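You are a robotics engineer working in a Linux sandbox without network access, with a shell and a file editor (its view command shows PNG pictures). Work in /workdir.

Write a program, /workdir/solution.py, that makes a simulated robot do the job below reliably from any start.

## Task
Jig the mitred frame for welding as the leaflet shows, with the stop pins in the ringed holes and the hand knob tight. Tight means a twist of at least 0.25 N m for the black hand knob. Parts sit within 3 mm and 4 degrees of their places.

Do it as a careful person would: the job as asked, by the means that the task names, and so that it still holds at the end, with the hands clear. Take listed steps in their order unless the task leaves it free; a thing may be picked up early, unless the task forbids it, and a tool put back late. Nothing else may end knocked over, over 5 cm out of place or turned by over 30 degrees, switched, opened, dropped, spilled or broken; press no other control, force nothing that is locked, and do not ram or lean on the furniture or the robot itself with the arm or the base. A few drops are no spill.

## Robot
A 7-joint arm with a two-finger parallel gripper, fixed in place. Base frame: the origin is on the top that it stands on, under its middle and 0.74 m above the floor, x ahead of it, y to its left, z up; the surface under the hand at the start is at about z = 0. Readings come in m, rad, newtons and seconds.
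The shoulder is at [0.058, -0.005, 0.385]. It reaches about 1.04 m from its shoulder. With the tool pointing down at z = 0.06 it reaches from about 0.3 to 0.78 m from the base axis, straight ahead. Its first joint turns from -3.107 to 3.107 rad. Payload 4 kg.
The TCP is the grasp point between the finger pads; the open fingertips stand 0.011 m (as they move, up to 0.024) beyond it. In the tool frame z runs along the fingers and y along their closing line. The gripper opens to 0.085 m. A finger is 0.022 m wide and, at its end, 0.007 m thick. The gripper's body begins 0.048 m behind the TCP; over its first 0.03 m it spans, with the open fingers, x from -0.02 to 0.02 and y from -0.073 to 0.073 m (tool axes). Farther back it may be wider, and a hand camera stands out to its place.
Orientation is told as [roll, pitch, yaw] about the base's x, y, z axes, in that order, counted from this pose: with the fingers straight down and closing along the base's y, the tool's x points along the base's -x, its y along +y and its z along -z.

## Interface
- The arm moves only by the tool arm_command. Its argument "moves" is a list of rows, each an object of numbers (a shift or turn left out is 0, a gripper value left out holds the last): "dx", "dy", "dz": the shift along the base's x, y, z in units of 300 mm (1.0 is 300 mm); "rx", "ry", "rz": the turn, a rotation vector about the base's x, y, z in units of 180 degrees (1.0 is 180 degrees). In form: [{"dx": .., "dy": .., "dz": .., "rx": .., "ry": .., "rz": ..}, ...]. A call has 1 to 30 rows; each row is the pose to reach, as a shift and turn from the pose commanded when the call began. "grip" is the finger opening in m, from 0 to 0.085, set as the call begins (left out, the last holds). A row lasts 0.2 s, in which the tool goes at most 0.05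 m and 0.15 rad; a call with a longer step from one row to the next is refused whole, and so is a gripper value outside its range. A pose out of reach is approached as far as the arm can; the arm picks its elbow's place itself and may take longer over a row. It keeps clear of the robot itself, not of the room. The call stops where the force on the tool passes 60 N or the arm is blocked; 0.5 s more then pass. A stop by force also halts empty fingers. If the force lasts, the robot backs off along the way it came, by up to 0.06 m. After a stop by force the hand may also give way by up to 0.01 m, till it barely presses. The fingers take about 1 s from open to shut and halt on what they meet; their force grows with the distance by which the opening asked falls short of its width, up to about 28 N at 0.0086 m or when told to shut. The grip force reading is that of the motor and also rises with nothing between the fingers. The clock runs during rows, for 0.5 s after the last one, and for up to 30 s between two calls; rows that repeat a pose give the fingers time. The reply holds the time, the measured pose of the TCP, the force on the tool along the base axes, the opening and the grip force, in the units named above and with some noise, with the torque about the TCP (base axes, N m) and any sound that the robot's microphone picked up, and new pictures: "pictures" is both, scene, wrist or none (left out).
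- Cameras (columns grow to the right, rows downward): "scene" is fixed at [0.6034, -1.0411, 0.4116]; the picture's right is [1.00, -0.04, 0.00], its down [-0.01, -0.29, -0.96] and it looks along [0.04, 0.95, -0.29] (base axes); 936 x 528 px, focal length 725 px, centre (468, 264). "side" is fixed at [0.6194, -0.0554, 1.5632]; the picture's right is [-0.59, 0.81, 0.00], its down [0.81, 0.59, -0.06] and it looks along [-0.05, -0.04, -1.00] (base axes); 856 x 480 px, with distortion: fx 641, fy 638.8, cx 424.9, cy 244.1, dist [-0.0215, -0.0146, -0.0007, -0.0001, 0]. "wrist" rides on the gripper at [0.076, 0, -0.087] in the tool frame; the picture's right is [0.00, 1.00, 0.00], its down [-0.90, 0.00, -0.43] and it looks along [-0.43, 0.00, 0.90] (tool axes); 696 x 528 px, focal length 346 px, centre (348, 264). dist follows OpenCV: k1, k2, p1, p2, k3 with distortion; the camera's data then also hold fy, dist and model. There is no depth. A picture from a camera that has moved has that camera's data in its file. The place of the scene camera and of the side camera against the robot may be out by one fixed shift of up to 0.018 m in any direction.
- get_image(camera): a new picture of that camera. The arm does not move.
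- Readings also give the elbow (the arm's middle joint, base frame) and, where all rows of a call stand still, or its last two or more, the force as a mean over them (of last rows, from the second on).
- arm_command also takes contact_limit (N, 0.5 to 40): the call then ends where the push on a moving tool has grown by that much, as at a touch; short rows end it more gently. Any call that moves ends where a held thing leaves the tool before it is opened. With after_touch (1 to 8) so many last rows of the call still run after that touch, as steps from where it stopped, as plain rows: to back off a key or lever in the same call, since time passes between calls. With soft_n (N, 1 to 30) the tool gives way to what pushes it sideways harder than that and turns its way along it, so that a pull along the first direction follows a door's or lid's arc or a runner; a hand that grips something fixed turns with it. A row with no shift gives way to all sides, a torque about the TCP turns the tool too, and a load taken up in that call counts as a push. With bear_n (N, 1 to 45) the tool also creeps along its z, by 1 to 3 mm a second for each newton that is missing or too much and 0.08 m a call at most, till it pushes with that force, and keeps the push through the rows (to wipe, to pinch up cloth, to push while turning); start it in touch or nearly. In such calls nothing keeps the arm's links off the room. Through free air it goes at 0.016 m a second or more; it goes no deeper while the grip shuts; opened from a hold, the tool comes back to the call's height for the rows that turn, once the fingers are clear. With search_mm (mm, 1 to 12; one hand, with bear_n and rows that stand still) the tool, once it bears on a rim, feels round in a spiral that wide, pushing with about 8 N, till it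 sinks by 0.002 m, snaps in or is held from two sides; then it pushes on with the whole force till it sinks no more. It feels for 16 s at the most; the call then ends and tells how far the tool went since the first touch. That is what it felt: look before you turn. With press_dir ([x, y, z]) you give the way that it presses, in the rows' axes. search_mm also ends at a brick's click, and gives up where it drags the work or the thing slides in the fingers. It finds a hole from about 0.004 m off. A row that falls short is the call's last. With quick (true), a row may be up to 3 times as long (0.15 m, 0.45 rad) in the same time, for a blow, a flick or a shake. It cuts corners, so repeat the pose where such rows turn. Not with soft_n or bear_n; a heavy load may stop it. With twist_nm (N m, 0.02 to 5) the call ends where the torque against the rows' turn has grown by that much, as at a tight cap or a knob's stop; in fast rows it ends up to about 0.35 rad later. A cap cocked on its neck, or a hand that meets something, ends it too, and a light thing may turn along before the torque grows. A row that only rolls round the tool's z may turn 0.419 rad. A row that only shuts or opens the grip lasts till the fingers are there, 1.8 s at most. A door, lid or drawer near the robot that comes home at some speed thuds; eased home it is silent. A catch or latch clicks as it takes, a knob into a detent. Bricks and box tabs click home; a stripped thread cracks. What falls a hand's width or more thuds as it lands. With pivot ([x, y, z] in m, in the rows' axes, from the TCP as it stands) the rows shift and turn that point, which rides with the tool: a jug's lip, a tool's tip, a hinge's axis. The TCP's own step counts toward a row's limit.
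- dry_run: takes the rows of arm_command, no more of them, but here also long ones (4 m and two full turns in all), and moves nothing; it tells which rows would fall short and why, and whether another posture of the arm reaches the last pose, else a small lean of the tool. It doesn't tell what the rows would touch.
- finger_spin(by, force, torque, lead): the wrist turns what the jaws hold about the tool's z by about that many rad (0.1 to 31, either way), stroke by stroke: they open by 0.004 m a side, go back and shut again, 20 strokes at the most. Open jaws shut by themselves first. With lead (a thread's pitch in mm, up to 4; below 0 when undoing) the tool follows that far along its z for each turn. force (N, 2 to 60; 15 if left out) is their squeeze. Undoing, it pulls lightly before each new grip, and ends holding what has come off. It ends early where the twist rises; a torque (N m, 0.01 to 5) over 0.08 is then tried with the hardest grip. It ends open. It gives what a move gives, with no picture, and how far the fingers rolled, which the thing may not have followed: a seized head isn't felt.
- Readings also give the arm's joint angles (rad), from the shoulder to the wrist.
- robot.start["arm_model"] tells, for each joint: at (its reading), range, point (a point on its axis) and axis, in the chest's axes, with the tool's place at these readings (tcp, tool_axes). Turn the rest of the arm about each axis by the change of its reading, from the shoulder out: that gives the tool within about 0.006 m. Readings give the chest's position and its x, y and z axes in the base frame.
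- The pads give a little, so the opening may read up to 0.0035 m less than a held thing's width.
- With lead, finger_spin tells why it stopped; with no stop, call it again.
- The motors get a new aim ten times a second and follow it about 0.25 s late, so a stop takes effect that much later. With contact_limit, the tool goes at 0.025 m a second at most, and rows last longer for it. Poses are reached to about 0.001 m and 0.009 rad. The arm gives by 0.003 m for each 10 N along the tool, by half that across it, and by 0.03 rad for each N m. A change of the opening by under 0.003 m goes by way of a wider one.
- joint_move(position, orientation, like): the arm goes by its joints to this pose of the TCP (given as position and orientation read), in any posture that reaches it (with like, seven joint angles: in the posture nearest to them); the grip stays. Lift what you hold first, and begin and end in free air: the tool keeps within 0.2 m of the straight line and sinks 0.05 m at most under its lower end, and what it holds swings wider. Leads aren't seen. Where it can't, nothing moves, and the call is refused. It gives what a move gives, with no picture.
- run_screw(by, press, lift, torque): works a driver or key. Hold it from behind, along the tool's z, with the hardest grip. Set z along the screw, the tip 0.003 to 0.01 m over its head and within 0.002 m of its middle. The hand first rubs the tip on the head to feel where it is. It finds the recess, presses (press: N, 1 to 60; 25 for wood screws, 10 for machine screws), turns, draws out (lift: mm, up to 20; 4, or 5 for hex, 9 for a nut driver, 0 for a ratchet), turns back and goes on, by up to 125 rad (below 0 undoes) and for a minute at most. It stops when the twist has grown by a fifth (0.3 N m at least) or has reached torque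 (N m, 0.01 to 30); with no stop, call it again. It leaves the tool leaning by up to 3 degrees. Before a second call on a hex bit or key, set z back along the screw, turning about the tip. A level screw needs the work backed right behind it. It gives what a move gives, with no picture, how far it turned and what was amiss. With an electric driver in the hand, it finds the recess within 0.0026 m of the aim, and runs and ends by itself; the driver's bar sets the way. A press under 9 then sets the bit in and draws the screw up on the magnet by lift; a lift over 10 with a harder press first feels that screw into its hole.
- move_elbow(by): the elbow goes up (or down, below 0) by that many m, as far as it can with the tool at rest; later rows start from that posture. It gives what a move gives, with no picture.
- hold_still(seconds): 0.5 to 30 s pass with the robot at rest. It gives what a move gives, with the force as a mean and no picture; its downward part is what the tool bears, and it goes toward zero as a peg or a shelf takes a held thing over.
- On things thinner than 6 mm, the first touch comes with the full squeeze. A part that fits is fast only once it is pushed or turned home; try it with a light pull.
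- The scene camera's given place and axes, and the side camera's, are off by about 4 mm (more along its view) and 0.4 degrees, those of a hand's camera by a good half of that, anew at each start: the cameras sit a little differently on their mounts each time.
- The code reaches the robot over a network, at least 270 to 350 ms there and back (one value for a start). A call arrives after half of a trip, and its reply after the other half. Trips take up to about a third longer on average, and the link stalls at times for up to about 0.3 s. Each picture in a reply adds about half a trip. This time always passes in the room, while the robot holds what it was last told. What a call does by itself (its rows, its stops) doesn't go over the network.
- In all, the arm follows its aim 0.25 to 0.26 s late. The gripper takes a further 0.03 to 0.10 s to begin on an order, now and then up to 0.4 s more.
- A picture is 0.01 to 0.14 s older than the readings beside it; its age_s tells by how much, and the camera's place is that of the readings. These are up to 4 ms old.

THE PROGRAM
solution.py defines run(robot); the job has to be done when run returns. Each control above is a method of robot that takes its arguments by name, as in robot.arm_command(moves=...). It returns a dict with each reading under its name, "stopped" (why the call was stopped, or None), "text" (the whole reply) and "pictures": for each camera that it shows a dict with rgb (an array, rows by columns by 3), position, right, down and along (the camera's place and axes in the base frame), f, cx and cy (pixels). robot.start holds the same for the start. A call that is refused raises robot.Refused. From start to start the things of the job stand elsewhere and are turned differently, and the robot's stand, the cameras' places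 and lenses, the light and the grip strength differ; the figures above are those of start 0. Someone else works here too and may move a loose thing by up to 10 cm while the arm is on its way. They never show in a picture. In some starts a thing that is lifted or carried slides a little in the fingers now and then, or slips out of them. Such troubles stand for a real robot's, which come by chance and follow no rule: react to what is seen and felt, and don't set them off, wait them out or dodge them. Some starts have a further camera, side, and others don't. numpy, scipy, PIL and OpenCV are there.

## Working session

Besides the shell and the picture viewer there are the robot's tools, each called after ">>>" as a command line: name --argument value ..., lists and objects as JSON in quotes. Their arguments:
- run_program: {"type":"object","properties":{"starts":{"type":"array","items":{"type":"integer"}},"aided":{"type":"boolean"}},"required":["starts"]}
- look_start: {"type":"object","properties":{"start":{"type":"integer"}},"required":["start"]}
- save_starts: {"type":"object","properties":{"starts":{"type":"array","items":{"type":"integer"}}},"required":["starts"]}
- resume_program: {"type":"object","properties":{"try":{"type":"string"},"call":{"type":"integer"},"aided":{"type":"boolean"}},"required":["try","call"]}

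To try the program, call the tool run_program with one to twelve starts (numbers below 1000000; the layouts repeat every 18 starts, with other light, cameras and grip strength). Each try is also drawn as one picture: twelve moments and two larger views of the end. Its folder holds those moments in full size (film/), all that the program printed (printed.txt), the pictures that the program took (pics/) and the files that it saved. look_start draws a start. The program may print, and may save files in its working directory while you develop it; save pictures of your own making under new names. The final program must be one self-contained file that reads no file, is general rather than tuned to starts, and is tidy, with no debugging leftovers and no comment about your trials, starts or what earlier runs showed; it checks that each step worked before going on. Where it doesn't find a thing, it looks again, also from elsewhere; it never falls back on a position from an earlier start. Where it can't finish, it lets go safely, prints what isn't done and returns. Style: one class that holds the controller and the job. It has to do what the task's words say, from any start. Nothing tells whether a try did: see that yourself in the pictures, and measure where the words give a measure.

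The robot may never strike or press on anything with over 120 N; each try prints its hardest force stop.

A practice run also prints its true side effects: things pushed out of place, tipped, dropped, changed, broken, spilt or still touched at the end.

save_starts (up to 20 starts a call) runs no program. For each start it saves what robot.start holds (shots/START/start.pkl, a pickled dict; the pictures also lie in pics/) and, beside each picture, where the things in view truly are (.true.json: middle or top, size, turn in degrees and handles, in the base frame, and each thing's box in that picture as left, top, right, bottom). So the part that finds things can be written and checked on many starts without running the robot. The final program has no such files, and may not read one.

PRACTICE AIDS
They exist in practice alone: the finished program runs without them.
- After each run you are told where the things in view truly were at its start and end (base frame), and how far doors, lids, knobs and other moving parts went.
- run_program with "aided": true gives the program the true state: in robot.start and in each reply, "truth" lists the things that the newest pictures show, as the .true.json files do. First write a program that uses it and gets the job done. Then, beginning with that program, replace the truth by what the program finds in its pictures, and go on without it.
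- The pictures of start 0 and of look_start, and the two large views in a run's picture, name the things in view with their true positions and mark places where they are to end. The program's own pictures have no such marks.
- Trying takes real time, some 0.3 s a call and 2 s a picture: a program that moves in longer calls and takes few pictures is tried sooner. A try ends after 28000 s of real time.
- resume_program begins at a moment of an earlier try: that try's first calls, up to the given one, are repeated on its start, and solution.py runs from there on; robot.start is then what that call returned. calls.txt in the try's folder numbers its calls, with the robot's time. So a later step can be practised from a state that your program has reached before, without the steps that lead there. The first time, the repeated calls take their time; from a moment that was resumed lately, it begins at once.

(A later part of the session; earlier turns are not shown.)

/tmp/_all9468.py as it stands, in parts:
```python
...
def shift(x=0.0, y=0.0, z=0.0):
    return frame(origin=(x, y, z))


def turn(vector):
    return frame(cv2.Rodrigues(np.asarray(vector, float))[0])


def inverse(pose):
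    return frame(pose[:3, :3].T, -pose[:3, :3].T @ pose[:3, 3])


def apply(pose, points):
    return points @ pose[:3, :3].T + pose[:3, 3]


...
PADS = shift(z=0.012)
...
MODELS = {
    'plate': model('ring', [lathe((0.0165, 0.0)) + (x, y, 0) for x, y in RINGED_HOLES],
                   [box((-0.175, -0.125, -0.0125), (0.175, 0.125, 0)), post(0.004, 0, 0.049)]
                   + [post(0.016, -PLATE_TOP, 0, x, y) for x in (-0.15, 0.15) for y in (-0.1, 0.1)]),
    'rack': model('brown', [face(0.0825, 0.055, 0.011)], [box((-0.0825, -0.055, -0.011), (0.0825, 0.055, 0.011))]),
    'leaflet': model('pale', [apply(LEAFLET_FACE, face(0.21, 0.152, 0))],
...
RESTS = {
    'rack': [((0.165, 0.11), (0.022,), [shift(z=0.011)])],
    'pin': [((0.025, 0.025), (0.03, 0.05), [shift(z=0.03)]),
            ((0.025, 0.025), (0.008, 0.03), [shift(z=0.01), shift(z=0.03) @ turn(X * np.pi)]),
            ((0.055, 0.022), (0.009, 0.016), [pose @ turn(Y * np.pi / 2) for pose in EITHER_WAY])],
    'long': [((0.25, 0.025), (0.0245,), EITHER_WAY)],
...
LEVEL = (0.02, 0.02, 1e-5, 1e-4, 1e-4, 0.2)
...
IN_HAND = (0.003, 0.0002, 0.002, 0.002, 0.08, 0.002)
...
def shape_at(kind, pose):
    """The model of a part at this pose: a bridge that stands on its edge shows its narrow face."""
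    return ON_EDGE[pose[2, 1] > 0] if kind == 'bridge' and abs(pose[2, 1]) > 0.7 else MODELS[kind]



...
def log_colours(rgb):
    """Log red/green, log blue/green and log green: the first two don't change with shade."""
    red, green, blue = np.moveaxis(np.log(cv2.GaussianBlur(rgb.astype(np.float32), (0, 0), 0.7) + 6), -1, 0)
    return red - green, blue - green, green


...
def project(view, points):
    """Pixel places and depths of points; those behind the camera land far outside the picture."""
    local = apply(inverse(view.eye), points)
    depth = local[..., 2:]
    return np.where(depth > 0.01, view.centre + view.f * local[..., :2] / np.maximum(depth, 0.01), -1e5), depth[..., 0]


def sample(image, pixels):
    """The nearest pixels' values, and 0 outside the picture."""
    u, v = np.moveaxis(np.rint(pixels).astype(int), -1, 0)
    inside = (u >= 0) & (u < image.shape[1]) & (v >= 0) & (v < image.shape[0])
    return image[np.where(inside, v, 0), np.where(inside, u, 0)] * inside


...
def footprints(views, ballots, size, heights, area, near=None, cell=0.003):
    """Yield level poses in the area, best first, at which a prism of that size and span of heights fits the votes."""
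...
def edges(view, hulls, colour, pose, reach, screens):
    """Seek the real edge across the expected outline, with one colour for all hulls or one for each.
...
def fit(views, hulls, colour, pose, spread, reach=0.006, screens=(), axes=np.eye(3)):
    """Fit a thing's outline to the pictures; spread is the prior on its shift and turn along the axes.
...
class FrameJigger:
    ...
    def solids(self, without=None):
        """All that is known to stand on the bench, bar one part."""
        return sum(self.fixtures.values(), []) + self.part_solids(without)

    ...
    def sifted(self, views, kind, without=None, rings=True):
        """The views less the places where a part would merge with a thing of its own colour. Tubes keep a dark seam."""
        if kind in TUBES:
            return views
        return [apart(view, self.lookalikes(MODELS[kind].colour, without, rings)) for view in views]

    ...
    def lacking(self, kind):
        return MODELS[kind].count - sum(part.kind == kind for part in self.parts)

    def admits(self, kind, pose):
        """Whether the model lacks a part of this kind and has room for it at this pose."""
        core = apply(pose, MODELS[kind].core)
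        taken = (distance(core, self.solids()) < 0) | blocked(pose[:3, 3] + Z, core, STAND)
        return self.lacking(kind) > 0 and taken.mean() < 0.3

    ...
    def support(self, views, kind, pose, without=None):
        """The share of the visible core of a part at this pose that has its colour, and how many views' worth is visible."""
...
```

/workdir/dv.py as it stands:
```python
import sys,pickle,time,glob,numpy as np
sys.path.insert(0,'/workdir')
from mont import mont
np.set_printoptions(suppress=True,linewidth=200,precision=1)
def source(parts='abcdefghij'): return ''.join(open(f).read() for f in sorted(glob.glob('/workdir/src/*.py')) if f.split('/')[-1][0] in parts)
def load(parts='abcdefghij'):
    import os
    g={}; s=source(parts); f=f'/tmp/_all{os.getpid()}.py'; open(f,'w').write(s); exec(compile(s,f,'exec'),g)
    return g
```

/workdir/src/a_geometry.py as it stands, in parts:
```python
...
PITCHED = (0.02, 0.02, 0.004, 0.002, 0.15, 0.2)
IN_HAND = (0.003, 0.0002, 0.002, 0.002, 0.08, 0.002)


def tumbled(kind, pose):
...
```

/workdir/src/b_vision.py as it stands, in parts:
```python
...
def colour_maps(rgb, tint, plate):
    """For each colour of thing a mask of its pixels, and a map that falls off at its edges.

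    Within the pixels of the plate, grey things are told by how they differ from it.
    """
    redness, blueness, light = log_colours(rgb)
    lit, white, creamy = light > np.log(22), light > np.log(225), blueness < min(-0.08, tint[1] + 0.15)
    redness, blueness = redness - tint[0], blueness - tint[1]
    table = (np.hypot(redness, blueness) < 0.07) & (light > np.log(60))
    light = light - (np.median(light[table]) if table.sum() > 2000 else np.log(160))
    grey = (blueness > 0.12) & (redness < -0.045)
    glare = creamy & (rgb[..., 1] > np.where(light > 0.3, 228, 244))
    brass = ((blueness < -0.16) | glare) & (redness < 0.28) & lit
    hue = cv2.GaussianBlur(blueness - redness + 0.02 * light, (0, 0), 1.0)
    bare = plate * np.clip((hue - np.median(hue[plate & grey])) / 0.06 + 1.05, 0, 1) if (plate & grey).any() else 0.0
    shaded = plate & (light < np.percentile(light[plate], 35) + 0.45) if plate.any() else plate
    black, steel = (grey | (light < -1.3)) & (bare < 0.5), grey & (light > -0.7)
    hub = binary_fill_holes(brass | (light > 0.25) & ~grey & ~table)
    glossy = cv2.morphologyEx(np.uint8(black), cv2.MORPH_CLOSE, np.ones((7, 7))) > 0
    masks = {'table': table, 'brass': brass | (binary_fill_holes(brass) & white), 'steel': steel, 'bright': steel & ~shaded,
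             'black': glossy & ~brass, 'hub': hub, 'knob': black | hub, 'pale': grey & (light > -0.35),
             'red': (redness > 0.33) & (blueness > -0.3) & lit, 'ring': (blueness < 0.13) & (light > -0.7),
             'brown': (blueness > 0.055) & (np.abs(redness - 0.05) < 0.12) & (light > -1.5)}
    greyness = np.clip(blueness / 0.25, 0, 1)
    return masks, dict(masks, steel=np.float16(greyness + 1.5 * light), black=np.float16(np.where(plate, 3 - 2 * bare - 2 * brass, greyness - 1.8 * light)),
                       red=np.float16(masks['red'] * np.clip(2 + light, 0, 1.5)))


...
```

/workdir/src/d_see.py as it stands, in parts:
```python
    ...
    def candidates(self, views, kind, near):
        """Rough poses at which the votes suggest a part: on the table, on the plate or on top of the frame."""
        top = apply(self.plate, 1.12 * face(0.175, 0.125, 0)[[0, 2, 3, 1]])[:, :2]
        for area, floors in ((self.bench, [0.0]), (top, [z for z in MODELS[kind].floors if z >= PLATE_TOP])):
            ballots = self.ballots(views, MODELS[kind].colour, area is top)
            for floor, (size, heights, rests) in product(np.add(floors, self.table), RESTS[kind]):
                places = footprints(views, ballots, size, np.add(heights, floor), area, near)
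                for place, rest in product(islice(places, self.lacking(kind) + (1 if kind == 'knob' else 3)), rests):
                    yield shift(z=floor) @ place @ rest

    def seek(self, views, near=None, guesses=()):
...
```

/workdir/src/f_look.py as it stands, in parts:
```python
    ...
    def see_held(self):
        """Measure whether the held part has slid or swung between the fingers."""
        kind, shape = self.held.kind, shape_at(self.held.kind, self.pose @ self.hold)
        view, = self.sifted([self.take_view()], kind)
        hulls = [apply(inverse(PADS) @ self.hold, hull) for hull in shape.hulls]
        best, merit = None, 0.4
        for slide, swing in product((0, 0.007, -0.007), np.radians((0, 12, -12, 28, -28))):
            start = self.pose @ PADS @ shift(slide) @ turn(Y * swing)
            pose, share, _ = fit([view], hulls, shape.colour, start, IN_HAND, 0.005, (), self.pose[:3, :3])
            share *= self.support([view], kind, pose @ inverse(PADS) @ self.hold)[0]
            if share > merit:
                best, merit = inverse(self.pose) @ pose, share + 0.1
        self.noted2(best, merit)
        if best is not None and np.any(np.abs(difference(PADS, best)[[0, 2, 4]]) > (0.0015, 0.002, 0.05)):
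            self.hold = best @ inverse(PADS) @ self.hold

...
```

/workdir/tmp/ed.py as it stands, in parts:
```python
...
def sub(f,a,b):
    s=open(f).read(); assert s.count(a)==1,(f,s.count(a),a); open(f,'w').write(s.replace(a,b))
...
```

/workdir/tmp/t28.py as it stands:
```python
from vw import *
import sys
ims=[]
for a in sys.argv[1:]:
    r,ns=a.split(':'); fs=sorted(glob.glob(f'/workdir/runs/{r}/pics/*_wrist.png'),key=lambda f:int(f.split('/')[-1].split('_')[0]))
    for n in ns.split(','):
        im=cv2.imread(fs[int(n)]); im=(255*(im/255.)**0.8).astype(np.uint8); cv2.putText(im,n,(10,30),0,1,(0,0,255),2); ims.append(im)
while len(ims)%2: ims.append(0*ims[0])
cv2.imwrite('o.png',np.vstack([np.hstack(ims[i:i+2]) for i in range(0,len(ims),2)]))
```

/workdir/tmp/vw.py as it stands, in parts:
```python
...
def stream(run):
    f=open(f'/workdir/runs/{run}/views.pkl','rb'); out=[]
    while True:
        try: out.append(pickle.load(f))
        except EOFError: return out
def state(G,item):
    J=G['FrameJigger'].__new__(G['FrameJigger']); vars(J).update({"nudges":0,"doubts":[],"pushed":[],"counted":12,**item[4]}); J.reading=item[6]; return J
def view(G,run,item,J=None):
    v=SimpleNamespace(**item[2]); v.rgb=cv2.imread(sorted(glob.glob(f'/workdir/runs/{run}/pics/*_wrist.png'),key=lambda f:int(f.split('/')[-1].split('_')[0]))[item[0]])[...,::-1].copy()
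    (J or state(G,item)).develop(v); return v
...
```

View /workdir/tmp/o.png

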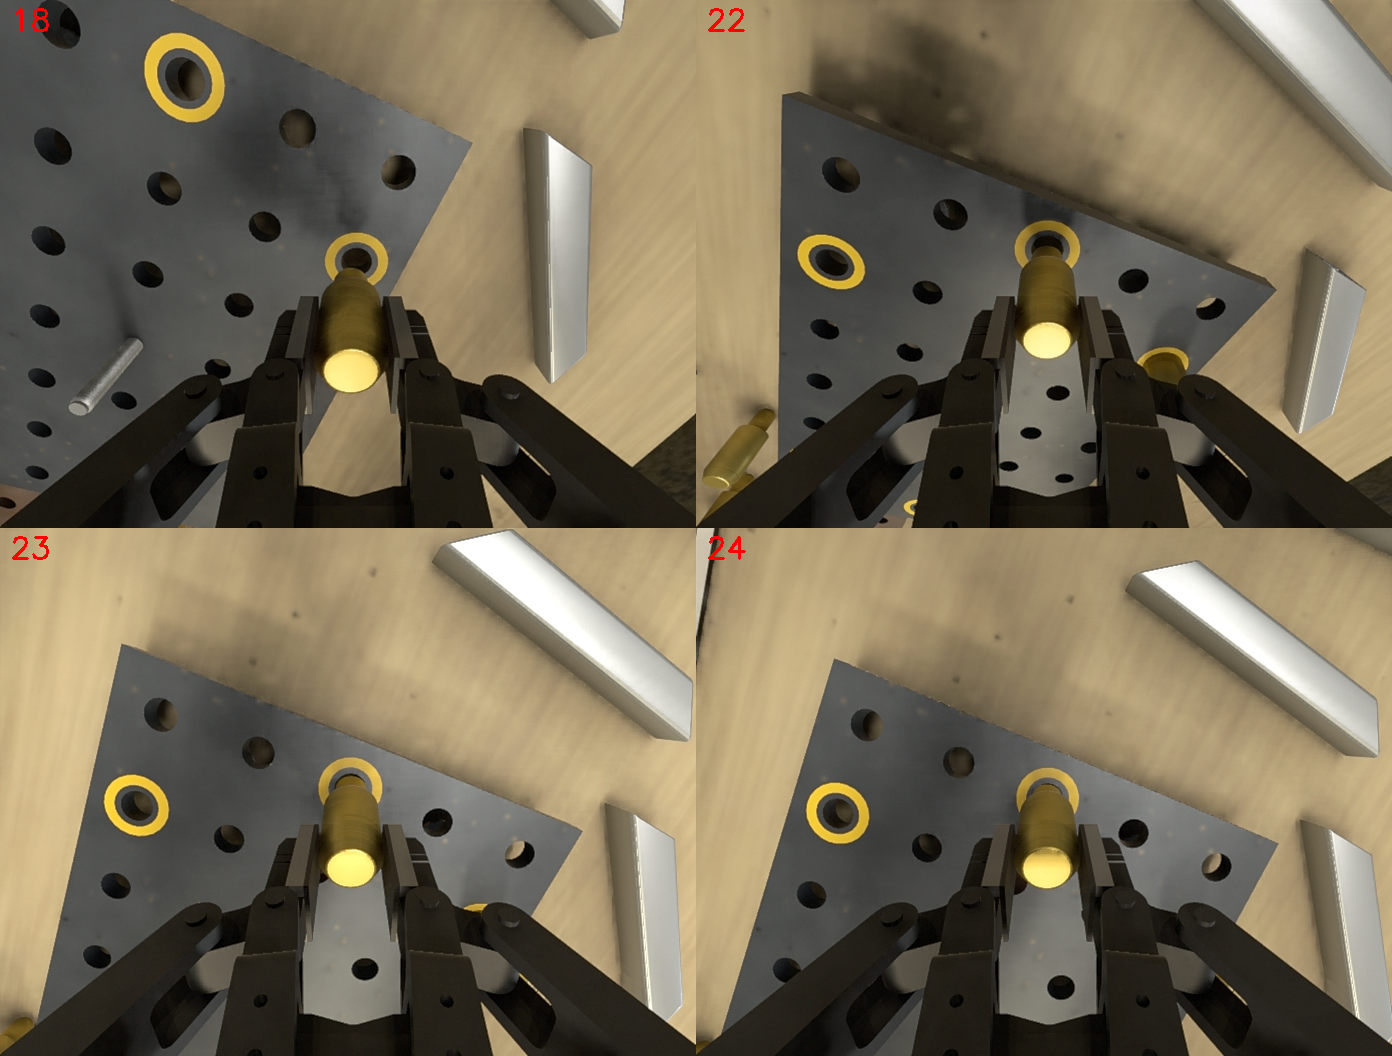

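```bash
cd /workdir/tmp; cat ed.py; cat > t39.py <<'E'
from vw import *
G=dv.load(); globals().update(G); np.set_printoptions(suppress=True,precision=1,linewidth=200)
for a in sys.argv[1:]:
  r,ns=a.split(':'); S=stream(r)
  for n in map(int,ns.split(',')):
    it=S[n-1]; self=J=state(G,it); v=view(G,r,it,J); kind=J.held.kind; shape=shape_at(kind,J.pose@J.hold)
    b=J.pose@J.hold; t=min([t for t in it[5] if kind in t['name']],key=lambda t:np.linalg.norm(t['centre']-b[:3,3])); print(r,n,kind,(b[:3,3]-t['centre'])*1000,t['tilt'])
    v,=J.sifted([v],kind); hulls = [apply(inverse(PADS) @ self.hold, hull) for hull in shape.hulls]
    out=[]
    for sink,slide,swing in product((0,0.006,0.012,0.018),(0,0.007,-0.007),np.radians((0,12,-12,28,-28))):
        if sink and slide: continue
        start=shift(z=-sink)@self.pose@PADS@shift(slide)@turn(Y*swing)
        pose, share, _ = fit([v], hulls, shape.colour, start, IN_HAND, 0.005, (), self.pose[:3, :3])
        p=pose @ inverse(PADS) @ self.hold; sup=self.support([v], kind, p)[0]
        m=edges(v,hulls,shape.colour,pose,0.0015,()); mis=np.nan_to_num(m[2],nan=1); fine=np.mean(1/(1+(mis/m[3])**2))
        out.append((share*sup,fine*sup,sink,slide,np.degrees(swing),(p[:3,3]-t['centre'])*1000,np.degrees(np.arccos(p[2,2].clip(-1,1)))))
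    for o in [out[0]]+sorted(out,key=lambda o:-o[1])[:4]: print('   %.2f %.2f sink %.3f slide %.3f swing %.0f'%o[:5],o[5],'%.0f'%o[6])
E
python3 t39.py 025_start102:18,22,23,24,30 020_start56:22 018_start54:54 019_start77:18 019_start81:82 013_start21:92,99 013_start22:66,71
```

```text
A,B,C,D,E_,F,G=[f'/workdir/src/{x}.py' for x in 'a_geometry b_vision c_class d_see e_move f_look g_job'.split()]
H='/workdir/hooks.py'
def sub(f,a,b):
    s=open(f).read(); assert s.count(a)==1,(f,s.count(a),a); open(f,'w').write(s.replace(a,b))
def method(f,name,new):
    """Replace a whole method or function."""
    import re
    s=open(f).read(); m=re.search(r'^( *)def '+name+r'\(',s,re.M); assert m,(f,name)
    ind=m.group(1); rest=s[m.end():]; e=re.search(r'\n\n+(?= {0,%d}\S)'%len(ind),rest)
    end=m.end()+(e.start()+1 if e else len(rest))
    if not new.strip(): end=m.end()+(e.end() if e else len(rest))
    open(f,'w').write(s[:m.start()]+(new.strip('\n')+'\n' if new.strip() else '')+s[end:])
025_start102 18 pin [0.2 0.8 0.4] 0
   0.99 0.88 sink 0.000 slide 0.000 swing 0 [ 0.1  1.2 -0.1] 1
   0.99 0.90 sink 0.006 slide 0.000 swing 0 [-0.8  3.3 -3.7] 3
   0.99 0.89 sink 0.000 slide -0.007 swing 12 [-0.6  2.8 -3.3] 3
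   0.99 0.88 sink 0.000 slide 0.000 swing 0 [ 0.1  1.2 -0.1] 1
   0.99 0.88 sink 0.000 slide -0.007 swing 0 [-0.3  2.2 -1.9] 1
025_start102 22 pin [ 0.9 -2.4 18.1] 1
   0.19 0.10 sink 0.000 slide 0.000 swing 0 [ 1.9 -4.6 17.4] 1
   0.99 0.88 sink 0.018 slide 0.000 swing 0 [ 0.  -0.4  0.1] 2
   0.99 0.85 sink 0.018 slide 0.000 swing -12 [-0.  -0.2  1.5] 6
   0.99 0.80 sink 0.012 slide 0.000 swing 0 [ 0.9 -2.3  3.7] 6
   0.98 0.78 sink 0.012 slide 0.000 swing -12 [ 0.8 -2.2  5.2] 10
025_start102 23 pin [ 1.8 -4.  17.3] 15
   0.95 0.64 sink 0.000 slide 0.000 swing 0 [ 0.8 -1.6 15.7] 5
   1.00 0.89 sink 0.018 slide 0.000 swing 0 [-0.5  1.6  2. ] 7
   0.99 0.87 sink 0.000 slide 0.000 swing -28 [-3.   7.7 14.3] 36
   0.99 0.85 sink 0.018 slide 0.000 swing 12 [ 0.6 -1.   2.7] 14
   0.99 0.85 sink 0.012 slide 0.000 swing 0 [ 0.4 -0.5  6.9] 6
025_start102 24 pin [ 1.4 -2.7 14.9] 15
   0.95 0.58 sink 0.000 slide 0.000 swing 0 [ 1.2 -2.1 14.6] 0
   1.00 0.95 sink 0.006 slide 0.000 swing -28 [-3.6  9.3  6.2] 33
   1.00 0.94 sink 0.000 slide -0.007 swing -28 [-3.2  8.5  9.9] 28
   1.00 0.92 sink 0.000 slide 0.000 swing -28 [-2.6  7.1 12. ] 31
   1.00 0.87 sink 0.018 slide 0.000 swing 12 [ 0.5 -0.4 -0.3] 15
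025_start102 30 pin [ 0.8 -0.7  0.6] 0
   0.96 0.87 sink 0.000 slide 0.000 swing 0 [ 0.3 -0.2  0.9] 0
   0.96 0.88 sink 0.000 slide 0.007 swing 0 [ 0.4 -0.4  0.9] 1
   0.96 0.87 sink 0.000 slide -0.007 swing 0 [ 0.2 -0.2  0.9] 0
   0.96 0.87 sink 0.000 slide 0.000 swing 0 [ 0.3 -0.2  0.9] 0
   0.96 0.87 sink 0.000 slide 0.007 swing 12 [ 0.4 -0.3  1. ] 0
020_start56 22 pin [ 1.8  0.1 -0.8] 5
   0.86 0.69 sink 0.000 slide 0.000 swing 0 [ 0.  -0.8 -0.6] 6
   0.87 0.74 sink 0.000 slide 0.000 swing -12 [ 0.7 -0.5  0.7] 8
   0.86 0.69 sink 0.000 slide 0.000 swing 0 [ 0.  -0.8 -0.6] 6
   0.86 0.67 sink 0.000 slide -0.007 swing -12 [-0.3 -0.9 -0.8] 6
   0.87 0.67 sink 0.000 slide 0.000 swing -28 [ 1.2 -0.3  2. ] 9
018_start54 54 pin [-0.3 -0.1  2. ] 1
   0.98 0.90 sink 0.000 slide 0.000 swing 0 [ 0.2  0.1 -0. ] 1
   0.98 0.90 sink 0.000 slide 0.007 swing 0 [ 0.3  0.2 -0.1] 1
   0.98 0.90 sink 0.000 slide 0.000 swing 0 [ 0.2  0.1 -0. ] 1
   0.98 0.90 sink 0.000 slide 0.007 swing 12 [0.2 0.2 0. ] 0
   0.98 0.90 sink 0.006 slide 0.000 swing 0 [ 0.   0.1 -0.1] 1
019_start77 18 pin [0.6 0.7 2.6] 87
   0.81 0.73 sink 0.000 slide 0.000 swing 0 [0.4 0.3 0.3] 90
   0.81 0.74 sink 0.000 slide 0.007 swing 0 [0.4 0.4 0.5] 90
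   0.80 0.74 sink 0.000 slide 0.000 swing -12 [0.4 0.3 0.3] 90
   0.81 0.73 sink 0.000 slide -0.007 swing 0 [0.5 0.2 0.1] 90
   0.81 0.73 sink 0.000 slide 0.000 swing 0 [0.4 0.3 0.3] 90
019_start81 82 bridge [-0.4  0.2  4.5] 8
   0.42 0.37 sink 0.000 slide 0.000 swing 0 [ 0.8  0.8 -0.3] 7
   0.45 0.41 sink 0.000 slide -0.007 swing 0 [-2.6 -2.7 -0.2] 9
   0.45 0.41 sink 0.000 slide -0.007 swing -12 [-1.9 -1.9 -0.4] 8
   0.44 0.40 sink 0.000 slide -0.007 swing 12 [-3.3 -3.4 -0. ] 9
   0.41 0.37 sink 0.000 slide 0.000 swing 12 [ 0.3  0.3 -0.1] 7
013_start21 92 bridge [0.5 0.8 3.6] 4
   0.79 0.76 sink 0.000 slide 0.000 swing 0 [1.4 1.5 0.1] 3
   0.81 0.78 sink 0.000 slide 0.000 swing 28 [-0.1 -0.  -0.1] 4
   0.81 0.78 sink 0.006 slide 0.000 swing -28 [-0.2 -0.1 -0. ] 3
   0.81 0.77 sink 0.012 slide 0.000 swing -28 [-0.3 -0.2 -0.3] 3
   0.81 0.77 sink 0.012 slide 0.000 swing 28 [-0.1 -0.  -0.5] 4
013_start21 99 knob [-0.5 -0.5  0.3] 0
   0.67 0.54 sink 0.000 slide 0.000 swing 0 [0.1 0.1 0.3] 0
   0.67 0.58 sink 0.000 slide -0.007 swing 0 [-0.4 -0.4 -1.1] 0
   0.70 0.57 sink 0.000 slide 0.007 swing -12 [-0.4 -0.4  1.8] 12
   0.71 0.56 sink 0.000 slide 0.000 swing -28 [-2.  -2.   0.9] 29
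   0.67 0.54 sink 0.000 slide -0.007 swing 12 [ 0.8  0.8 -1. ] 12
013_start22 66 short [ 1.1  0.7 -0. ] 0
   0.93 0.73 sink 0.000 slide 0.000 swing 0 [2.6 0.4 0.1] 1
   0.96 0.79 sink 0.000 slide 0.007 swing 12 [5.  0.2 1. ] 0
   0.93 0.73 sink 0.000 slide 0.000 swing 0 [2.6 0.4 0.1] 1
   0.92 0.73 sink 0.000 slide 0.000 swing -12 [ 2.4  0.4 -0. ] 1
   0.82 0.68 sink 0.000 slide -0.007 swing -12 [-0.1  0.6 -1. ] 1
013_start22 71 short [-1.4  0.4  0.7] 0
   0.43 0.28 sink 0.000 slide 0.000 swing 0 [-4.7  0.3  0. ] 7
   0.45 0.33 sink 0.006 slide 0.000 swing -12 [-5.3  0.4 -2. ] 7
   0.46 0.33 sink 0.012 slide 0.000 swing 0 [-4.8  0.5 -6.3] 4
   0.47 0.32 sink 0.018 slide 0.000 swing -12 [-5.2  0.5 -8. ] 3
   0.42 0.31 sink 0.012 slide 0.000 swing -12 [-5.3  0.5 -4.4] 6
```

```bash
cd /workdir/tmp; cat > e20.py <<'E'
from ed import *
sub(F,"""        best, merit = None, 0.4
        for slide, swing in product((0, 0.007, -0.007), np.radians((0, 12, -12, 28, -28))):
            start = self.pose @ PADS @ shift(slide) @ turn(Y * swing)
            pose, share, _ = fit([view], hulls, shape.colour, start, IN_HAND, 0.005, (), self.pose[:3, :3])
""","""        pads, best, merit = self.pose @ PADS, None, 0.4
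        swung = [(pads @ shift(slide) @ turn(Y * swing), IN_HAND, pads[:3, :3])
                 for slide, swing in product((0, 0.007, -0.007), np.radians((0, 12, -12, 28, -28)))]
        sagged = [(shift(z=-sag) @ pads, SAGGING, np.eye(3)) for sag in (0.007, 0.016)]
        for start, spread, axes in swung[:1] + sagged + swung[1:]:
            pose, share, _ = fit([view], hulls, shape.colour, start, spread, 0.005, (), axes)
""")
sub(A,"IN_HAND = (0.003, 0.0002, 0.002, 0.002, 0.08, 0.002)\n","IN_HAND = (0.003, 0.0002, 0.002, 0.002, 0.08, 0.002)\nSAGGING = (0.0003, 0.0003, 0.01, 0.005, 0.005, 0.002)\n")
sub(D,"""                places = footprints(views, ballots, size, np.add(heights, floor), area, near)
                for place, rest in product(islice(places, self.lacking(kind) + (1 if kind == 'knob' else 3)), rests):
                    yield shift(z=floor) @ place @ rest
""","""                places = (shift(z=floor) @ place for place in footprints(views, ballots, size, np.add(heights, floor), area, near))
                places = (place for place in places if self.admits(kind, place @ rests[0]))
                for place, rest in product(islice(places, self.lacking(kind) + (2 if kind == 'knob' else 3)), rests):
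                    yield place @ rest
""")
sub(B,"hub = binary_fill_holes(brass | (light > 0.25) & ~grey & ~table)","hub = binary_fill_holes(brass | ((light > 0.25) & ~grey | (rgb.min(-1) > 225)) & ~table)")
E
python3 e20.py;  python3 t38.py 013_start21 013_start22 018_start54 019_start77 019_start81 020_start56 025_start102 025_start101; python3 t37.py knob 025_start101:120-121 025_start101:122-129 025_start101:130-139 025_start102:129-130 025_start102:131-138 | cut -c1-220; cat t19.py
```

```text
013_start21 92 bridge before [0.5 0.8 3.6] 0 after [1.4 1.5 0.1] 3 true 4 q0.89 0.2s
018_start54 54 pin before [-0.3 -0.1  2. ] 0 after [ 0.2  0.1 -0. ] 1 true 1 q1.08 0.2s
019_start77 18 pin before [0.6 0.7 2.6] 90 after [0.4 0.3 0.3] 90 true 87 q0.91 0.2s
019_start81 82 bridge before [-0.4  0.2  4.5] 1 after [ 0.8  0.8 -0.3] 7 true 8 q0.52 0.2s
020_start56 22 pin before [ 1.8  0.1 -0.8] 0 after [ 0.  -0.8 -0.6] 6 true 5 q0.96 0.2s
025_start102 22 pin before [ 0.9 -2.4 18.1] 0 after [ 1.  -2.3  1.4] 0 true 1 q1.06 0.2s
025_start102 23 pin before [ 1.8 -4.  17.3] 1 after [ 0.8 -1.6 15.7] 5 true 15 q1.05 0.2s
025_start102 24 pin before [ 1.4 -2.7 14.9] 0 after [ 1.4 -2.7 14.9] 0 true 15 q1.05 0.2s
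025_start102 25 pin before [ 1.4 -2.6 15.2] 0 after [ 1.4 -2.6 15.2] 0 true 14 q1.04 0.2s
025_start102 26 pin before [-0.3 -3.3 15.1] 0 after [-0.3 -3.3 15.1] 0 true 14 q0.95 0.2s
64 1.759426106060457
025_start101:120-121 {'name': 'black hand knob', 'centre': [0.175, 0.229, 0.016], 'size': [0.041, 0.043, 0.028], 'yaw': 30.0, 'tilt': 175, 'foot_top_z': [0.0, 0.032]}
  0.73 start [ 9.    -3.    -2.266] zz -1.00 -> [-1.023 -0.262 -2.266] zz -1.00 share 0.79 seen 1.0 sup [0.932 0.443] over 0.00 admits True sup2 [0.932 0.443]
  0.60 start [ 9.    -3.    -2.266] zz -1.00 -> [ 0.565 -0.548 -1.494] zz -1.00 share 0.65 seen 1.0 sup [0.932 0.454] over 0.00 admits True sup2 [0.932 0.454]
  0.49 start [ 9.    -3.    -2.266] zz -1.00 -> [ 1.75  -0.1   -2.266] zz -1.00 share 0.54 seen 1.0 sup [0.905 0.441] over 0.00 admits True sup2 [0.905 0.441]
  0.42 start [10.67  -0.5    3.234] zz 0.00 -> [ 4.985 -1.233  3.234] zz -0.00 share 0.65 seen 1.0 sup [0.654 1.   ] over 0.00 admits True sup2 [0.654 1.   ]
  0.40 start [10.    -3.     3.234] zz 0.00 -> [ 5.    -1.57   3.234] zz -0.00 share 0.61 seen 1.0 sup [0.654 1.   ] over 0.00 admits True sup2 [0.654 1.   ]
  0.36 start [15.    -3.    -2.266] zz 1.00 -> [10.254 -2.149 -2.266] zz 1.00 share 0.64 seen 1.1 sup [0.558 1.006] over 0.00 admits True sup2 [0.558 1.006]
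025_start101:122-129 {'name': 'black hand knob', 'centre': [0.175, 0.229, 0.016], 'size': [0.041, 0.043, 0.028], 'yaw': 30.0, 'tilt': 175, 'foot_top_z': [0.0, 0.032]}
  0.73 start [ 1.999  0.007 -2.266] zz -1.00 -> [-1.6   -0.425 -2.266] zz -1.00 share 0.77 seen 3.2 sup [0.938 1.78 ] over 0.00 admits True sup2 [0.938 1.78 ]
  0.62 start [ 1.999  0.007 -2.266] zz -1.00 -> [-1.103 -0.309 -2.266] zz -1.00 share 0.68 seen 3.2 sup [0.91  1.831] over 0.00 admits True sup2 [0.91  1.831]
  0.57 start [ 1.999  0.007 -2.266] zz -1.00 -> [-1.791  0.197 -2.266] zz -1.00 share 0.62 seen 3.3 sup [0.919 1.775] over 0.00 admits True sup2 [0.919 1.775]
  0.29 start [  7.999 -18.993   3.234] zz 0.00 -> [-1.042 -8.303  3.234] zz -0.00 share 0.46 seen 3.4 sup [0.626 3.892] over 0.00 admits True sup2 [0.626 3.892]
  0.23 start [  5.499 -19.663   3.234] zz 0.00 -> [-0.186 -9.74   3.234] zz 0.00 share 0.38 seen 3.5 sup [0.617 3.999] over 0.00 admits True sup2 [0.617 3.999]
  0.18 start [-2.332 -2.493  3.234] zz 0.00 -> [3.948 2.005 3.234] zz -0.00 share 0.49 seen 3.5 sup [0.577 3.962] over 0.17 admits True sup2 [0.577 3.962]
025_start101:130-139 {'name': 'black hand knob', 'centre': [0.175, 0.229, 0.016], 'size': [0.041, 0.043, 0.028], 'yaw': 30.0, 'tilt': 175, 'foot_top_z': [0.0, 0.032]}
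  0.73 start [ 1.999  0.007 -2.266] zz -1.00 -> [-1.067 -0.094 -2.266] zz -1.00 share 0.79 seen 3.7 sup [0.919 1.554] over 0.00 admits True sup2 [0.919 1.554]
  0.68 start [ 1.999  0.007 -2.266] zz -1.00 -> [-0.683 -0.454 -2.266] zz -1.00 share 0.73 seen 3.7 sup [0.923 1.558] over 0.00 admits True sup2 [0.923 1.558]
  0.67 start [ 1.999  0.007 -2.266] zz -1.00 -> [-0.948  0.305 -2.266] zz -1.00 share 0.73 seen 3.7 sup [0.913 1.547] over 0.00 admits True sup2 [0.913 1.547]
  0.35 start [-0.501 -1.663  3.234] zz 0.00 -> [ 2.853 -5.718  3.234] zz -0.00 share 0.49 seen 4.0 sup [0.72  3.975] over 0.00 admits True sup2 [0.72  3.975]
  0.23 start [ 1.999 -0.993  3.234] zz 0.00 -> [ 2.98  -4.018  3.234] zz 0.00 share 0.35 seen 3.9 sup [0.647 3.927] over 0.00 admits True sup2 [0.647 3.927]
  0.21 start [-2.332 -3.493 -0.266] zz 0.57 -> [-1.657  0.548 -0.266] zz 0.57 share 0.44 seen 4.0 sup [0.478 4.   ] over 0.00 admits True sup2 [0.478 4.   ]
025_start102:129-130 {'name': 'black hand knob', 'centre': [0.514, -0.132, 0.014], 'size': [0.041, 0.043, 0.028], 'yaw': -85.0, 'tilt': 180, 'foot_top_z': [0.0, 0.028]}
  0.85 start [-3.     3.     0.751] zz -1.00 -> [ 0.155 -0.111  0.751] zz -1.00 share 0.92 seen 2.0 sup [0.928 0.633] over 0.00 admits True sup2 [0.928 0.633]
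  0.85 start [-3.     3.     0.751] zz -1.00 -> [-0.06  -0.132  0.751] zz -1.00 share 0.91 seen 2.0 sup [0.935 0.634] over 0.00 admits True sup2 [0.935 0.634]
  0.81 start [-3.     3.     0.751] zz -1.00 -> [ 0.269 -0.151  0.751] zz -1.00 share 0.88 seen 2.0 sup [0.92  0.617] over 0.00 admits True sup2 [0.92  0.617]
  0.28 start [3.    3.    0.751] zz 1.00 -> [2.53  0.806 0.751] zz 1.00 share 0.52 seen 2.0 sup [0.543 2.   ] over 0.00 admits True sup2 [0.543 2.   ]
  0.28 start [3.    3.    0.751] zz 1.00 -> [2.529 0.805 0.751] zz 1.00 share 0.52 seen 2.0 sup [0.543 2.   ] over 0.00 admits True sup2 [0.543 2.   ]
  0.24 start [-1.33   0.5    2.751] zz 0.57 -> [-1.169 -1.37   2.751] zz 0.57 share 0.44 seen 2.0 sup [0.544 2.   ] over 0.00 admits True sup2 [0.544 2.   ]
025_start102:131-138 {'name': 'black hand knob', 'centre': [0.514, -0.132, 0.014], 'size': [0.041, 0.043, 0.028], 'yaw': -85.0, 'tilt': 180, 'foot_top_z': [0.0, 0.028]}
  0.86 start [1.    1.006 0.751] zz -1.00 -> [ 0.462 -0.31   0.751] zz -1.00 share 0.90 seen 3.7 sup [0.954 1.498] over 0.00 admits True sup2 [0.954 1.498]
  0.85 start [1.    1.006 0.751] zz -1.00 -> [ 0.617 -0.079  0.751] zz -1.00 share 0.89 seen 3.7 sup [0.95  1.493] over 0.00 admits True sup2 [0.95  1.493]
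  0.84 start [1.    1.006 0.751] zz -1.00 -> [ 0.625 -0.332  0.751] zz -1.00 share 0.88 seen 3.7 sup [0.95  1.494] over 0.00 admits True sup2 [0.95  1.494]
  0.19 start [1.    2.006 6.251] zz 0.00 -> [-0.526  4.432  6.251] zz -0.00 share 0.38 seen 3.8 sup [0.518 3.846] over 0.00 admits True sup2 [0.518 3.846]
  0.14 start [-1.5    2.676  6.251] zz 0.00 -> [1.296 5.407 6.251] zz 0.00 share 0.27 seen 3.7 sup [0.525 3.588] over 0.00 admits True sup2 [0.525 3.588]
  0.13 start [1.    2.006 2.751] zz 0.57 -> [0.599 0.553 2.751] zz 0.57 share 0.40 seen 3.7 sup [0.316 3.987] over 0.00 admits True sup2 [0.316 3.987]
# replay inspections: python3 t19.py kind run...
from vw import *
import re,time
G=dv.load(); globals().update(G)
np.set_printoptions(suppress=True,precision=1,linewidth=200)
for r in sys.argv[2:]:
    S=stream(r)
    for line in open(f'/workdir/runs/{r}/dev.txt'):
        m=re.search(r'v(\d+)\] inspect ('+sys.argv[1]+r') \(([^)]*)\) ',line)
        if not m: continue
        n=int(m[1]); kind=m[2]; J=state(G,S[n-1])
        for p in J.parts: p.on_side=False; p.put_off=False
        part=min([p for p in J.parts if p.kind==kind],key=lambda p:np.linalg.norm(p.pose[:3,3]*1000-eval(m[3])))
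        V=[view(G,r,S[k-1],J) for k in (n-1,n)]; it=iter(V)
        J.look_at=lambda *a,**k: next(it)
        t0=time.time(); f,_=J.inspect(part)
        if f is None: print(r,n,kind,'NOT FOUND'); continue
        t=true_pose(G,S[n-1],kind,f.pose)
        print(r,n,kind,f'q{f.share:.2f}','SIDE' if f.on_side else '','err',(f.pose[:3,3]-t['centre'])@f.pose[:3,:3]*1000,f'tilt {np.degrees(np.arccos(f.pose[2,2].clip(-1,1))):.0f}/',t['tilt'],f'{time.time()-t0:.1f}s')
```

```bash
cd /workdir; for r in runs/01[3-9]* runs/02*; do grep -A3 -B2 "slipped" $r/dev.txt | grep -v "^--" | python3 -c "
import sys,re
L=sys.stdin.read().splitlines()
for i,l in enumerate(L):
    if 'slipped' in l and not any('FORCED' in x for x in L[max(0,i-2):i]):
        nx=[x for x in L[i+1:i+4] if 'inspect' in x]
        print('$r'[5:], l.strip()[8:], '|', L[i-1].strip()[:70], '|', re.sub(r'.*inspect','',nx[0])[:100] if nx else '')
"; done
```

```text
013_start21 the pin slipped from the fingers c149 | c149 arm_command {} stopped in row 14: the held thing left the tool; t |  pin (442.1,157.5,91.9) moved(-24.8,131.0,-78.9) q0.98 err(0.4,0.5,-0.0) tilt 90/90 known 12
013_start21 the short slipped from the fingers c484 | c484 arm_command {} stopped in row 15: the held thing left the tool; t |  short (552.8,-119.9,128.8) moved(25.9,-125.1,-117.2) q0.96 err(3.7,-0.0,-1.3) tilt 16/0 dyaw 0.5 kn
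014_start18 the pin slipped from the fingers c361 | [ 650.4 c360 v59]  picked w 0.0245 T [-0.02, 0.03, -0.02] |  pin (310.5,429.3,41.3) moved(-6.7,-18.9,-29.5) q0.97 err(-0.2,-0.6,-1.3) tilt 90/90 known 12
014_start18 the pin slipped from the fingers c656 | c656 arm_command {} stopped in row 2: the held thing left the tool; th |  pin (311.4,430.6,73.9) moved(-28.1,30.3,-62.2) q0.94 err(0.3,-0.1,-1.3) tilt 90/90 known 12
018_start54 the pin slipped from the fingers c290 | [ 522.0 c279 v48]  plan pin lean45 roll-8 grip(14.8,0.0,26.8) open43 s |  pin (307.4,510.8,33.2) moved(-1.3,-3.2,-20.9) q0.95 err(0.1,0.6,0.3) tilt 90/90 known 12
019_start77 the pin slipped from the fingers c212 | c212 arm_command {} stopped in row 10: the held thing left the tool; t |  pin (206.4,308.4,113.3) moved(47.3,130.5,-100.5) q0.88 err(-0.3,-0.1,-0.2) tilt 90/90 known 12
022_start70 the pin slipped from the fingers c200 | [ 364.6 c191 v37]  plan pin lean7 roll-2 grip(1.2,0.0,21.9) open43 sli |  pin (240.6,376.7,90.5) moved(0.7,0.5,-60.8) q0.91 err(0.3,0.2,-0.3) tilt 0/0 known 12
022_start70 the short slipped from the fingers c545 | c545 arm_command {} stopped in row 8: the held thing left the tool; th |  short (409.4,-240.5,41.7) moved(27.7,-17.2,-29.6) q0.57 SIDE err(-0.4,0.5,-0.8) tilt 0/90 dyaw 0.2 
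022_start70 the short slipped from the fingers c611 | [1094.4 c604 v98]  plan short lean0 roll3 grip(30.0,0.0,20.0) open43 s |  short (368.1,-183.2,33.1) moved(-3.9,2.7,-20.9) q0.80 err(-1.0,0.0,-0.8) tilt 0/180 dyaw -0.2 known
022_start70 the short slipped from the fingers c723 | c723 arm_command {} stopped in row 8: the held thing left the tool; th |  short (707.5,-374.3,108.4) moved(8.2,-26.0,-96.2) q0.83 err(-0.2,0.3,-0.8) tilt 0/0 dyaw 0.5 known 
025_start102 the short slipped from the fingers c587 | c587 arm_command {} stopped in row 2: the held thing left the tool; th |  short (102.1,-454.3,81.5) moved(0.4,1.7,-68.2) q0.77 err(0.8,0.0,0.3) tilt 0/0 dyaw 0.6 known 12
025_start102 the knob slipped from the fingers c783 | c783 arm_command {} stopped in row 3: the held thing left the tool; th |  knob (496.4,-150.6,75.4) NOT FOUND known 11
```

```bash
cd /workdir/tmp; cat > t40.py <<'E'
from vw import *
G=dv.load(); globals().update(G); np.set_printoptions(suppress=True,precision=3,linewidth=200)
for r in sys.argv[1:]:
    S=stream(r)
    if len(S)<15: continue
    J=state(G,S[13]); J=state(G,S[14]); J.parts=[]; old=J.fixtures.pop('rack',None)
    for k in ('cradle','clutter'): J.fixtures.pop(k,None)
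    views=[view(G,r,it,J) for it in S[:14]]
    ballots = J.ballots(views, 'brown'); size, heights, (rest,) = RESTS['rack'][0]; out=[]
    for place in islice(footprints(views, ballots, size, heights, J.bench, cell=0.005), 3):
        pose, share, seen = fit(views, MODELS['rack'].hulls, 'brown', shift(z=J.table) @ place @ rest, LEVEL, 0.012, J.solids())
        out.append(f'{pose[:2,3]} {share:.2f} seen {seen:.1f}')
    print(r,old is not None,out)
E
python3 t40.py $(cd ../runs; ls -d 01[3-9]* 02*) 2>&1 | grep -v "^  File\|^Trace"; python3 t28.py 024_start65:1,2,4,5
```

```text
013_start21 True ['[0.218 0.326] 0.87 seen 4.6']
013_start22 True ['[0.385 0.577] 0.87 seen 3.4']
014_start18 True ['[0.289 0.256] 0.74 seen 6.0']
014_start23 True ['[0.148 0.326] 0.79 seen 4.9']
015_start36 True ['[0.289 0.256] 0.76 seen 6.0']
015_start42 True ['[0.218 0.327] 0.72 seen 5.2']
016_start36 True ['[0.289 0.256] 0.78 seen 6.0']
016_start38 True ['[0.289 0.256] 0.74 seen 6.0']
017_start38 True ['[0.289 0.255] 0.78 seen 6.0']
017_start42 True ['[0.218 0.327] 0.71 seen 5.3']
018_start54 True ['[0.289 0.255] 0.79 seen 6.1']
018_start59 True ['[0.147 0.326] 0.86 seen 4.7']
019_start77 True ['[0.148 0.326] 0.84 seen 4.8']
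019_start81 True ['[0.219 0.326] 0.78 seen 5.4']
020_start37 True ['[0.289 0.255] 0.75 seen 6.0']
020_start56 True ['[0.289 0.256] 0.73 seen 5.9']
021_start56 True ['[0.289 0.256] 0.87 seen 3.9']
022_start60 True ['[0.218 0.326] 0.87 seen 4.4']
022_start70 True ['[0.289 0.255] 0.77 seen 5.9']
023_start78 True ['[0.218 0.326] 0.85 seen 4.5']
023_start83 True ['[0.289 0.256] 0.78 seen 6.1']
024_start65 False []
024_start66 True ['[ 0.385 -0.024] 0.79 seen 6.5']
025_start101 True ['[0.29  0.255] 0.80 seen 6.1']
025_start102 True ['[ 0.385 -0.024] 0.79 seen 6.5']
```

View /workdir/tmp/o.png

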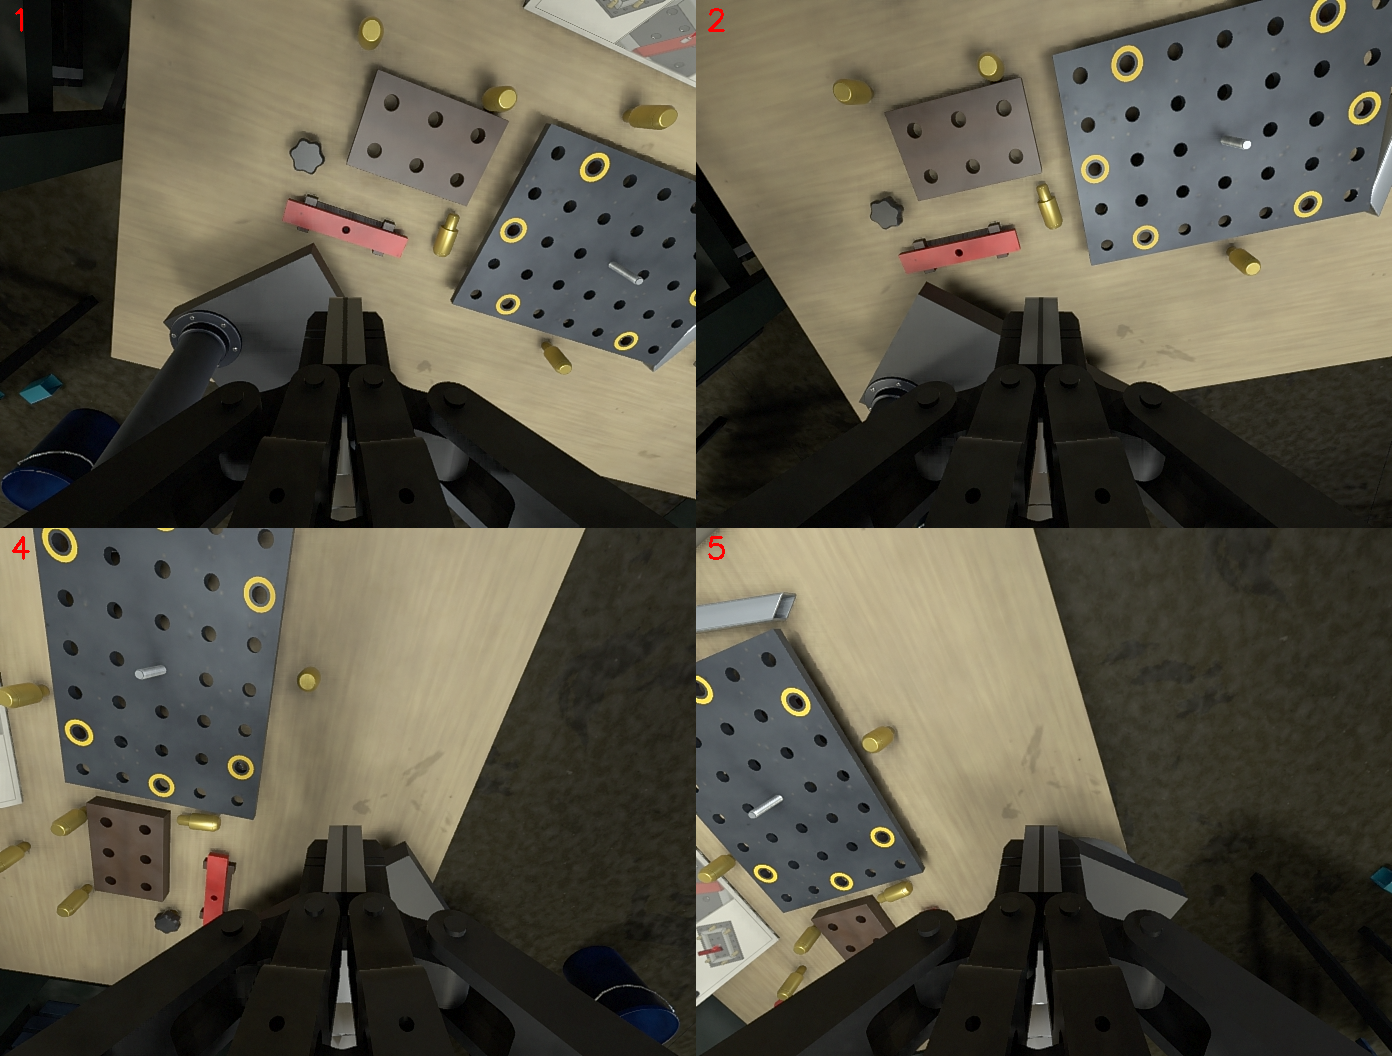

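```bash
cd /workdir/tmp; cat > t41.py <<'E'
from vw import *
G=dv.load(); globals().update(G); np.set_printoptions(suppress=True,precision=3,linewidth=200)
ims=[]
for r in sys.argv[1:]:
    S=stream(r)
    if len(S)<15: continue
    J=state(G,S[14]); views=[view(G,r,it,J) for it in S[:14]]
    pose=J.fixtures['rack'][0][0] if 'rack' in J.fixtures else shift(0.289,0.256,0.011)@turn(Z*-0.785)
    P=apply(pose,np.array([(x,y,0.011) for x in (-0.07,-0.025,0.025,0.07) for y in (-0.045,0,0.045)])); vals=[]
    for v in views:
        rd,bl,li=log_colours(v.rgb); px=project(v,P)[0]; ok=sample(v.clear,px)
        vals+=list(np.c_[sample(rd,px)-J.tint[0],sample(bl,px)-J.tint[1],sample(v.masks['brown'],px)][ok])
    vals=np.array(vals); print(r,J.tint,np.percentile(vals[:,0],(10,50,90)),np.percentile(vals[:,1],(10,50,90)),vals[:,2].mean().round(2))
    if r=='024_start65': cv2.imwrite('o.png',np.hstack([views[i].masks['brown']*255 for i in (0,1)]).astype(np.uint8))
E
python3 t41.py $(cd ../runs; ls -d 01[3-9]* 02*)
```

```text
013_start21 [ 0.121 -0.281] [-0.019  0.049  0.111] [0.057 0.124 0.207] 0.93
013_start22 [ 0.128 -0.308] [-0.002  0.034  0.103] [0.07  0.121 0.152] 0.96
014_start18 [ 0.154 -0.311] [-0.026  0.071  0.117] [0.055 0.117 0.207] 0.9
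014_start23 [ 0.154 -0.31 ] [-0.021  0.019  0.094] [0.067 0.114 0.204] 0.93
015_start36 [ 0.051 -0.174] [-0.031  0.068  0.118] [0.048 0.108 0.199] 0.86
015_start42 [ 0.097 -0.301] [-0.019  0.044  0.111] [0.052 0.1   0.197] 0.88
016_start36 [ 0.051 -0.174] [-0.033  0.068  0.121] [0.053 0.11  0.197] 0.89
016_start38 [ 0.047 -0.226] [-0.043  0.054  0.102] [0.052 0.128 0.227] 0.86
017_start38 [ 0.047 -0.226] [-0.035  0.048  0.104] [0.046 0.124 0.227] 0.85
017_start42 [ 0.097 -0.301] [-0.017  0.046  0.112] [0.051 0.103 0.2  ] 0.88
018_start54 [ 0.037 -0.252] [-0.033  0.06   0.112] [0.053 0.118 0.209] 0.88
018_start59 [ 0.146 -0.278] [-0.04   0.001  0.088] [0.083 0.127 0.201] 0.97
019_start77 [ 0.127 -0.326] [-0.029 -0.001  0.085] [0.079 0.126 0.207] 0.97
019_start81 [ 0.136 -0.303] [-0.034  0.041  0.093] [0.051 0.119 0.198] 0.88
020_start37 [ 0.06  -0.224] [-0.031  0.057  0.11 ] [0.059 0.113 0.206] 0.9
020_start56 [ 0.134 -0.285] [-0.029  0.062  0.114] [0.043 0.108 0.212] 0.84
021_start56 [ 0.134 -0.285] [-0.001  0.043  0.103] [0.08  0.127 0.176] 0.96
022_start60 [ 0.107 -0.308] [-0.039  0.018  0.089] [0.071 0.123 0.228] 0.94
022_start70 [ 0.047 -0.187] [-0.029  0.059  0.106] [0.052 0.113 0.206] 0.86
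023_start78 [ 0.081 -0.253] [-0.028  0.033  0.103] [0.057 0.126 0.207] 0.93
023_start83 [ 0.123 -0.282] [-0.025  0.073  0.117] [0.049 0.115 0.209] 0.89
024_start65 [ 0.088 -0.269] [-0.031  0.065  0.116] [0.048 0.113 0.202] 0.84
024_start66 [ 0.092 -0.265] [-0.031  0.056  0.11 ] [0.069 0.136 0.214] 0.94
025_start101 [ 0.156 -0.318] [-0.026  0.064  0.118] [0.054 0.117 0.209] 0.89
025_start102 [ 0.161 -0.361] [-0.04   0.04   0.107] [0.064 0.138 0.23 ] 0.91
```

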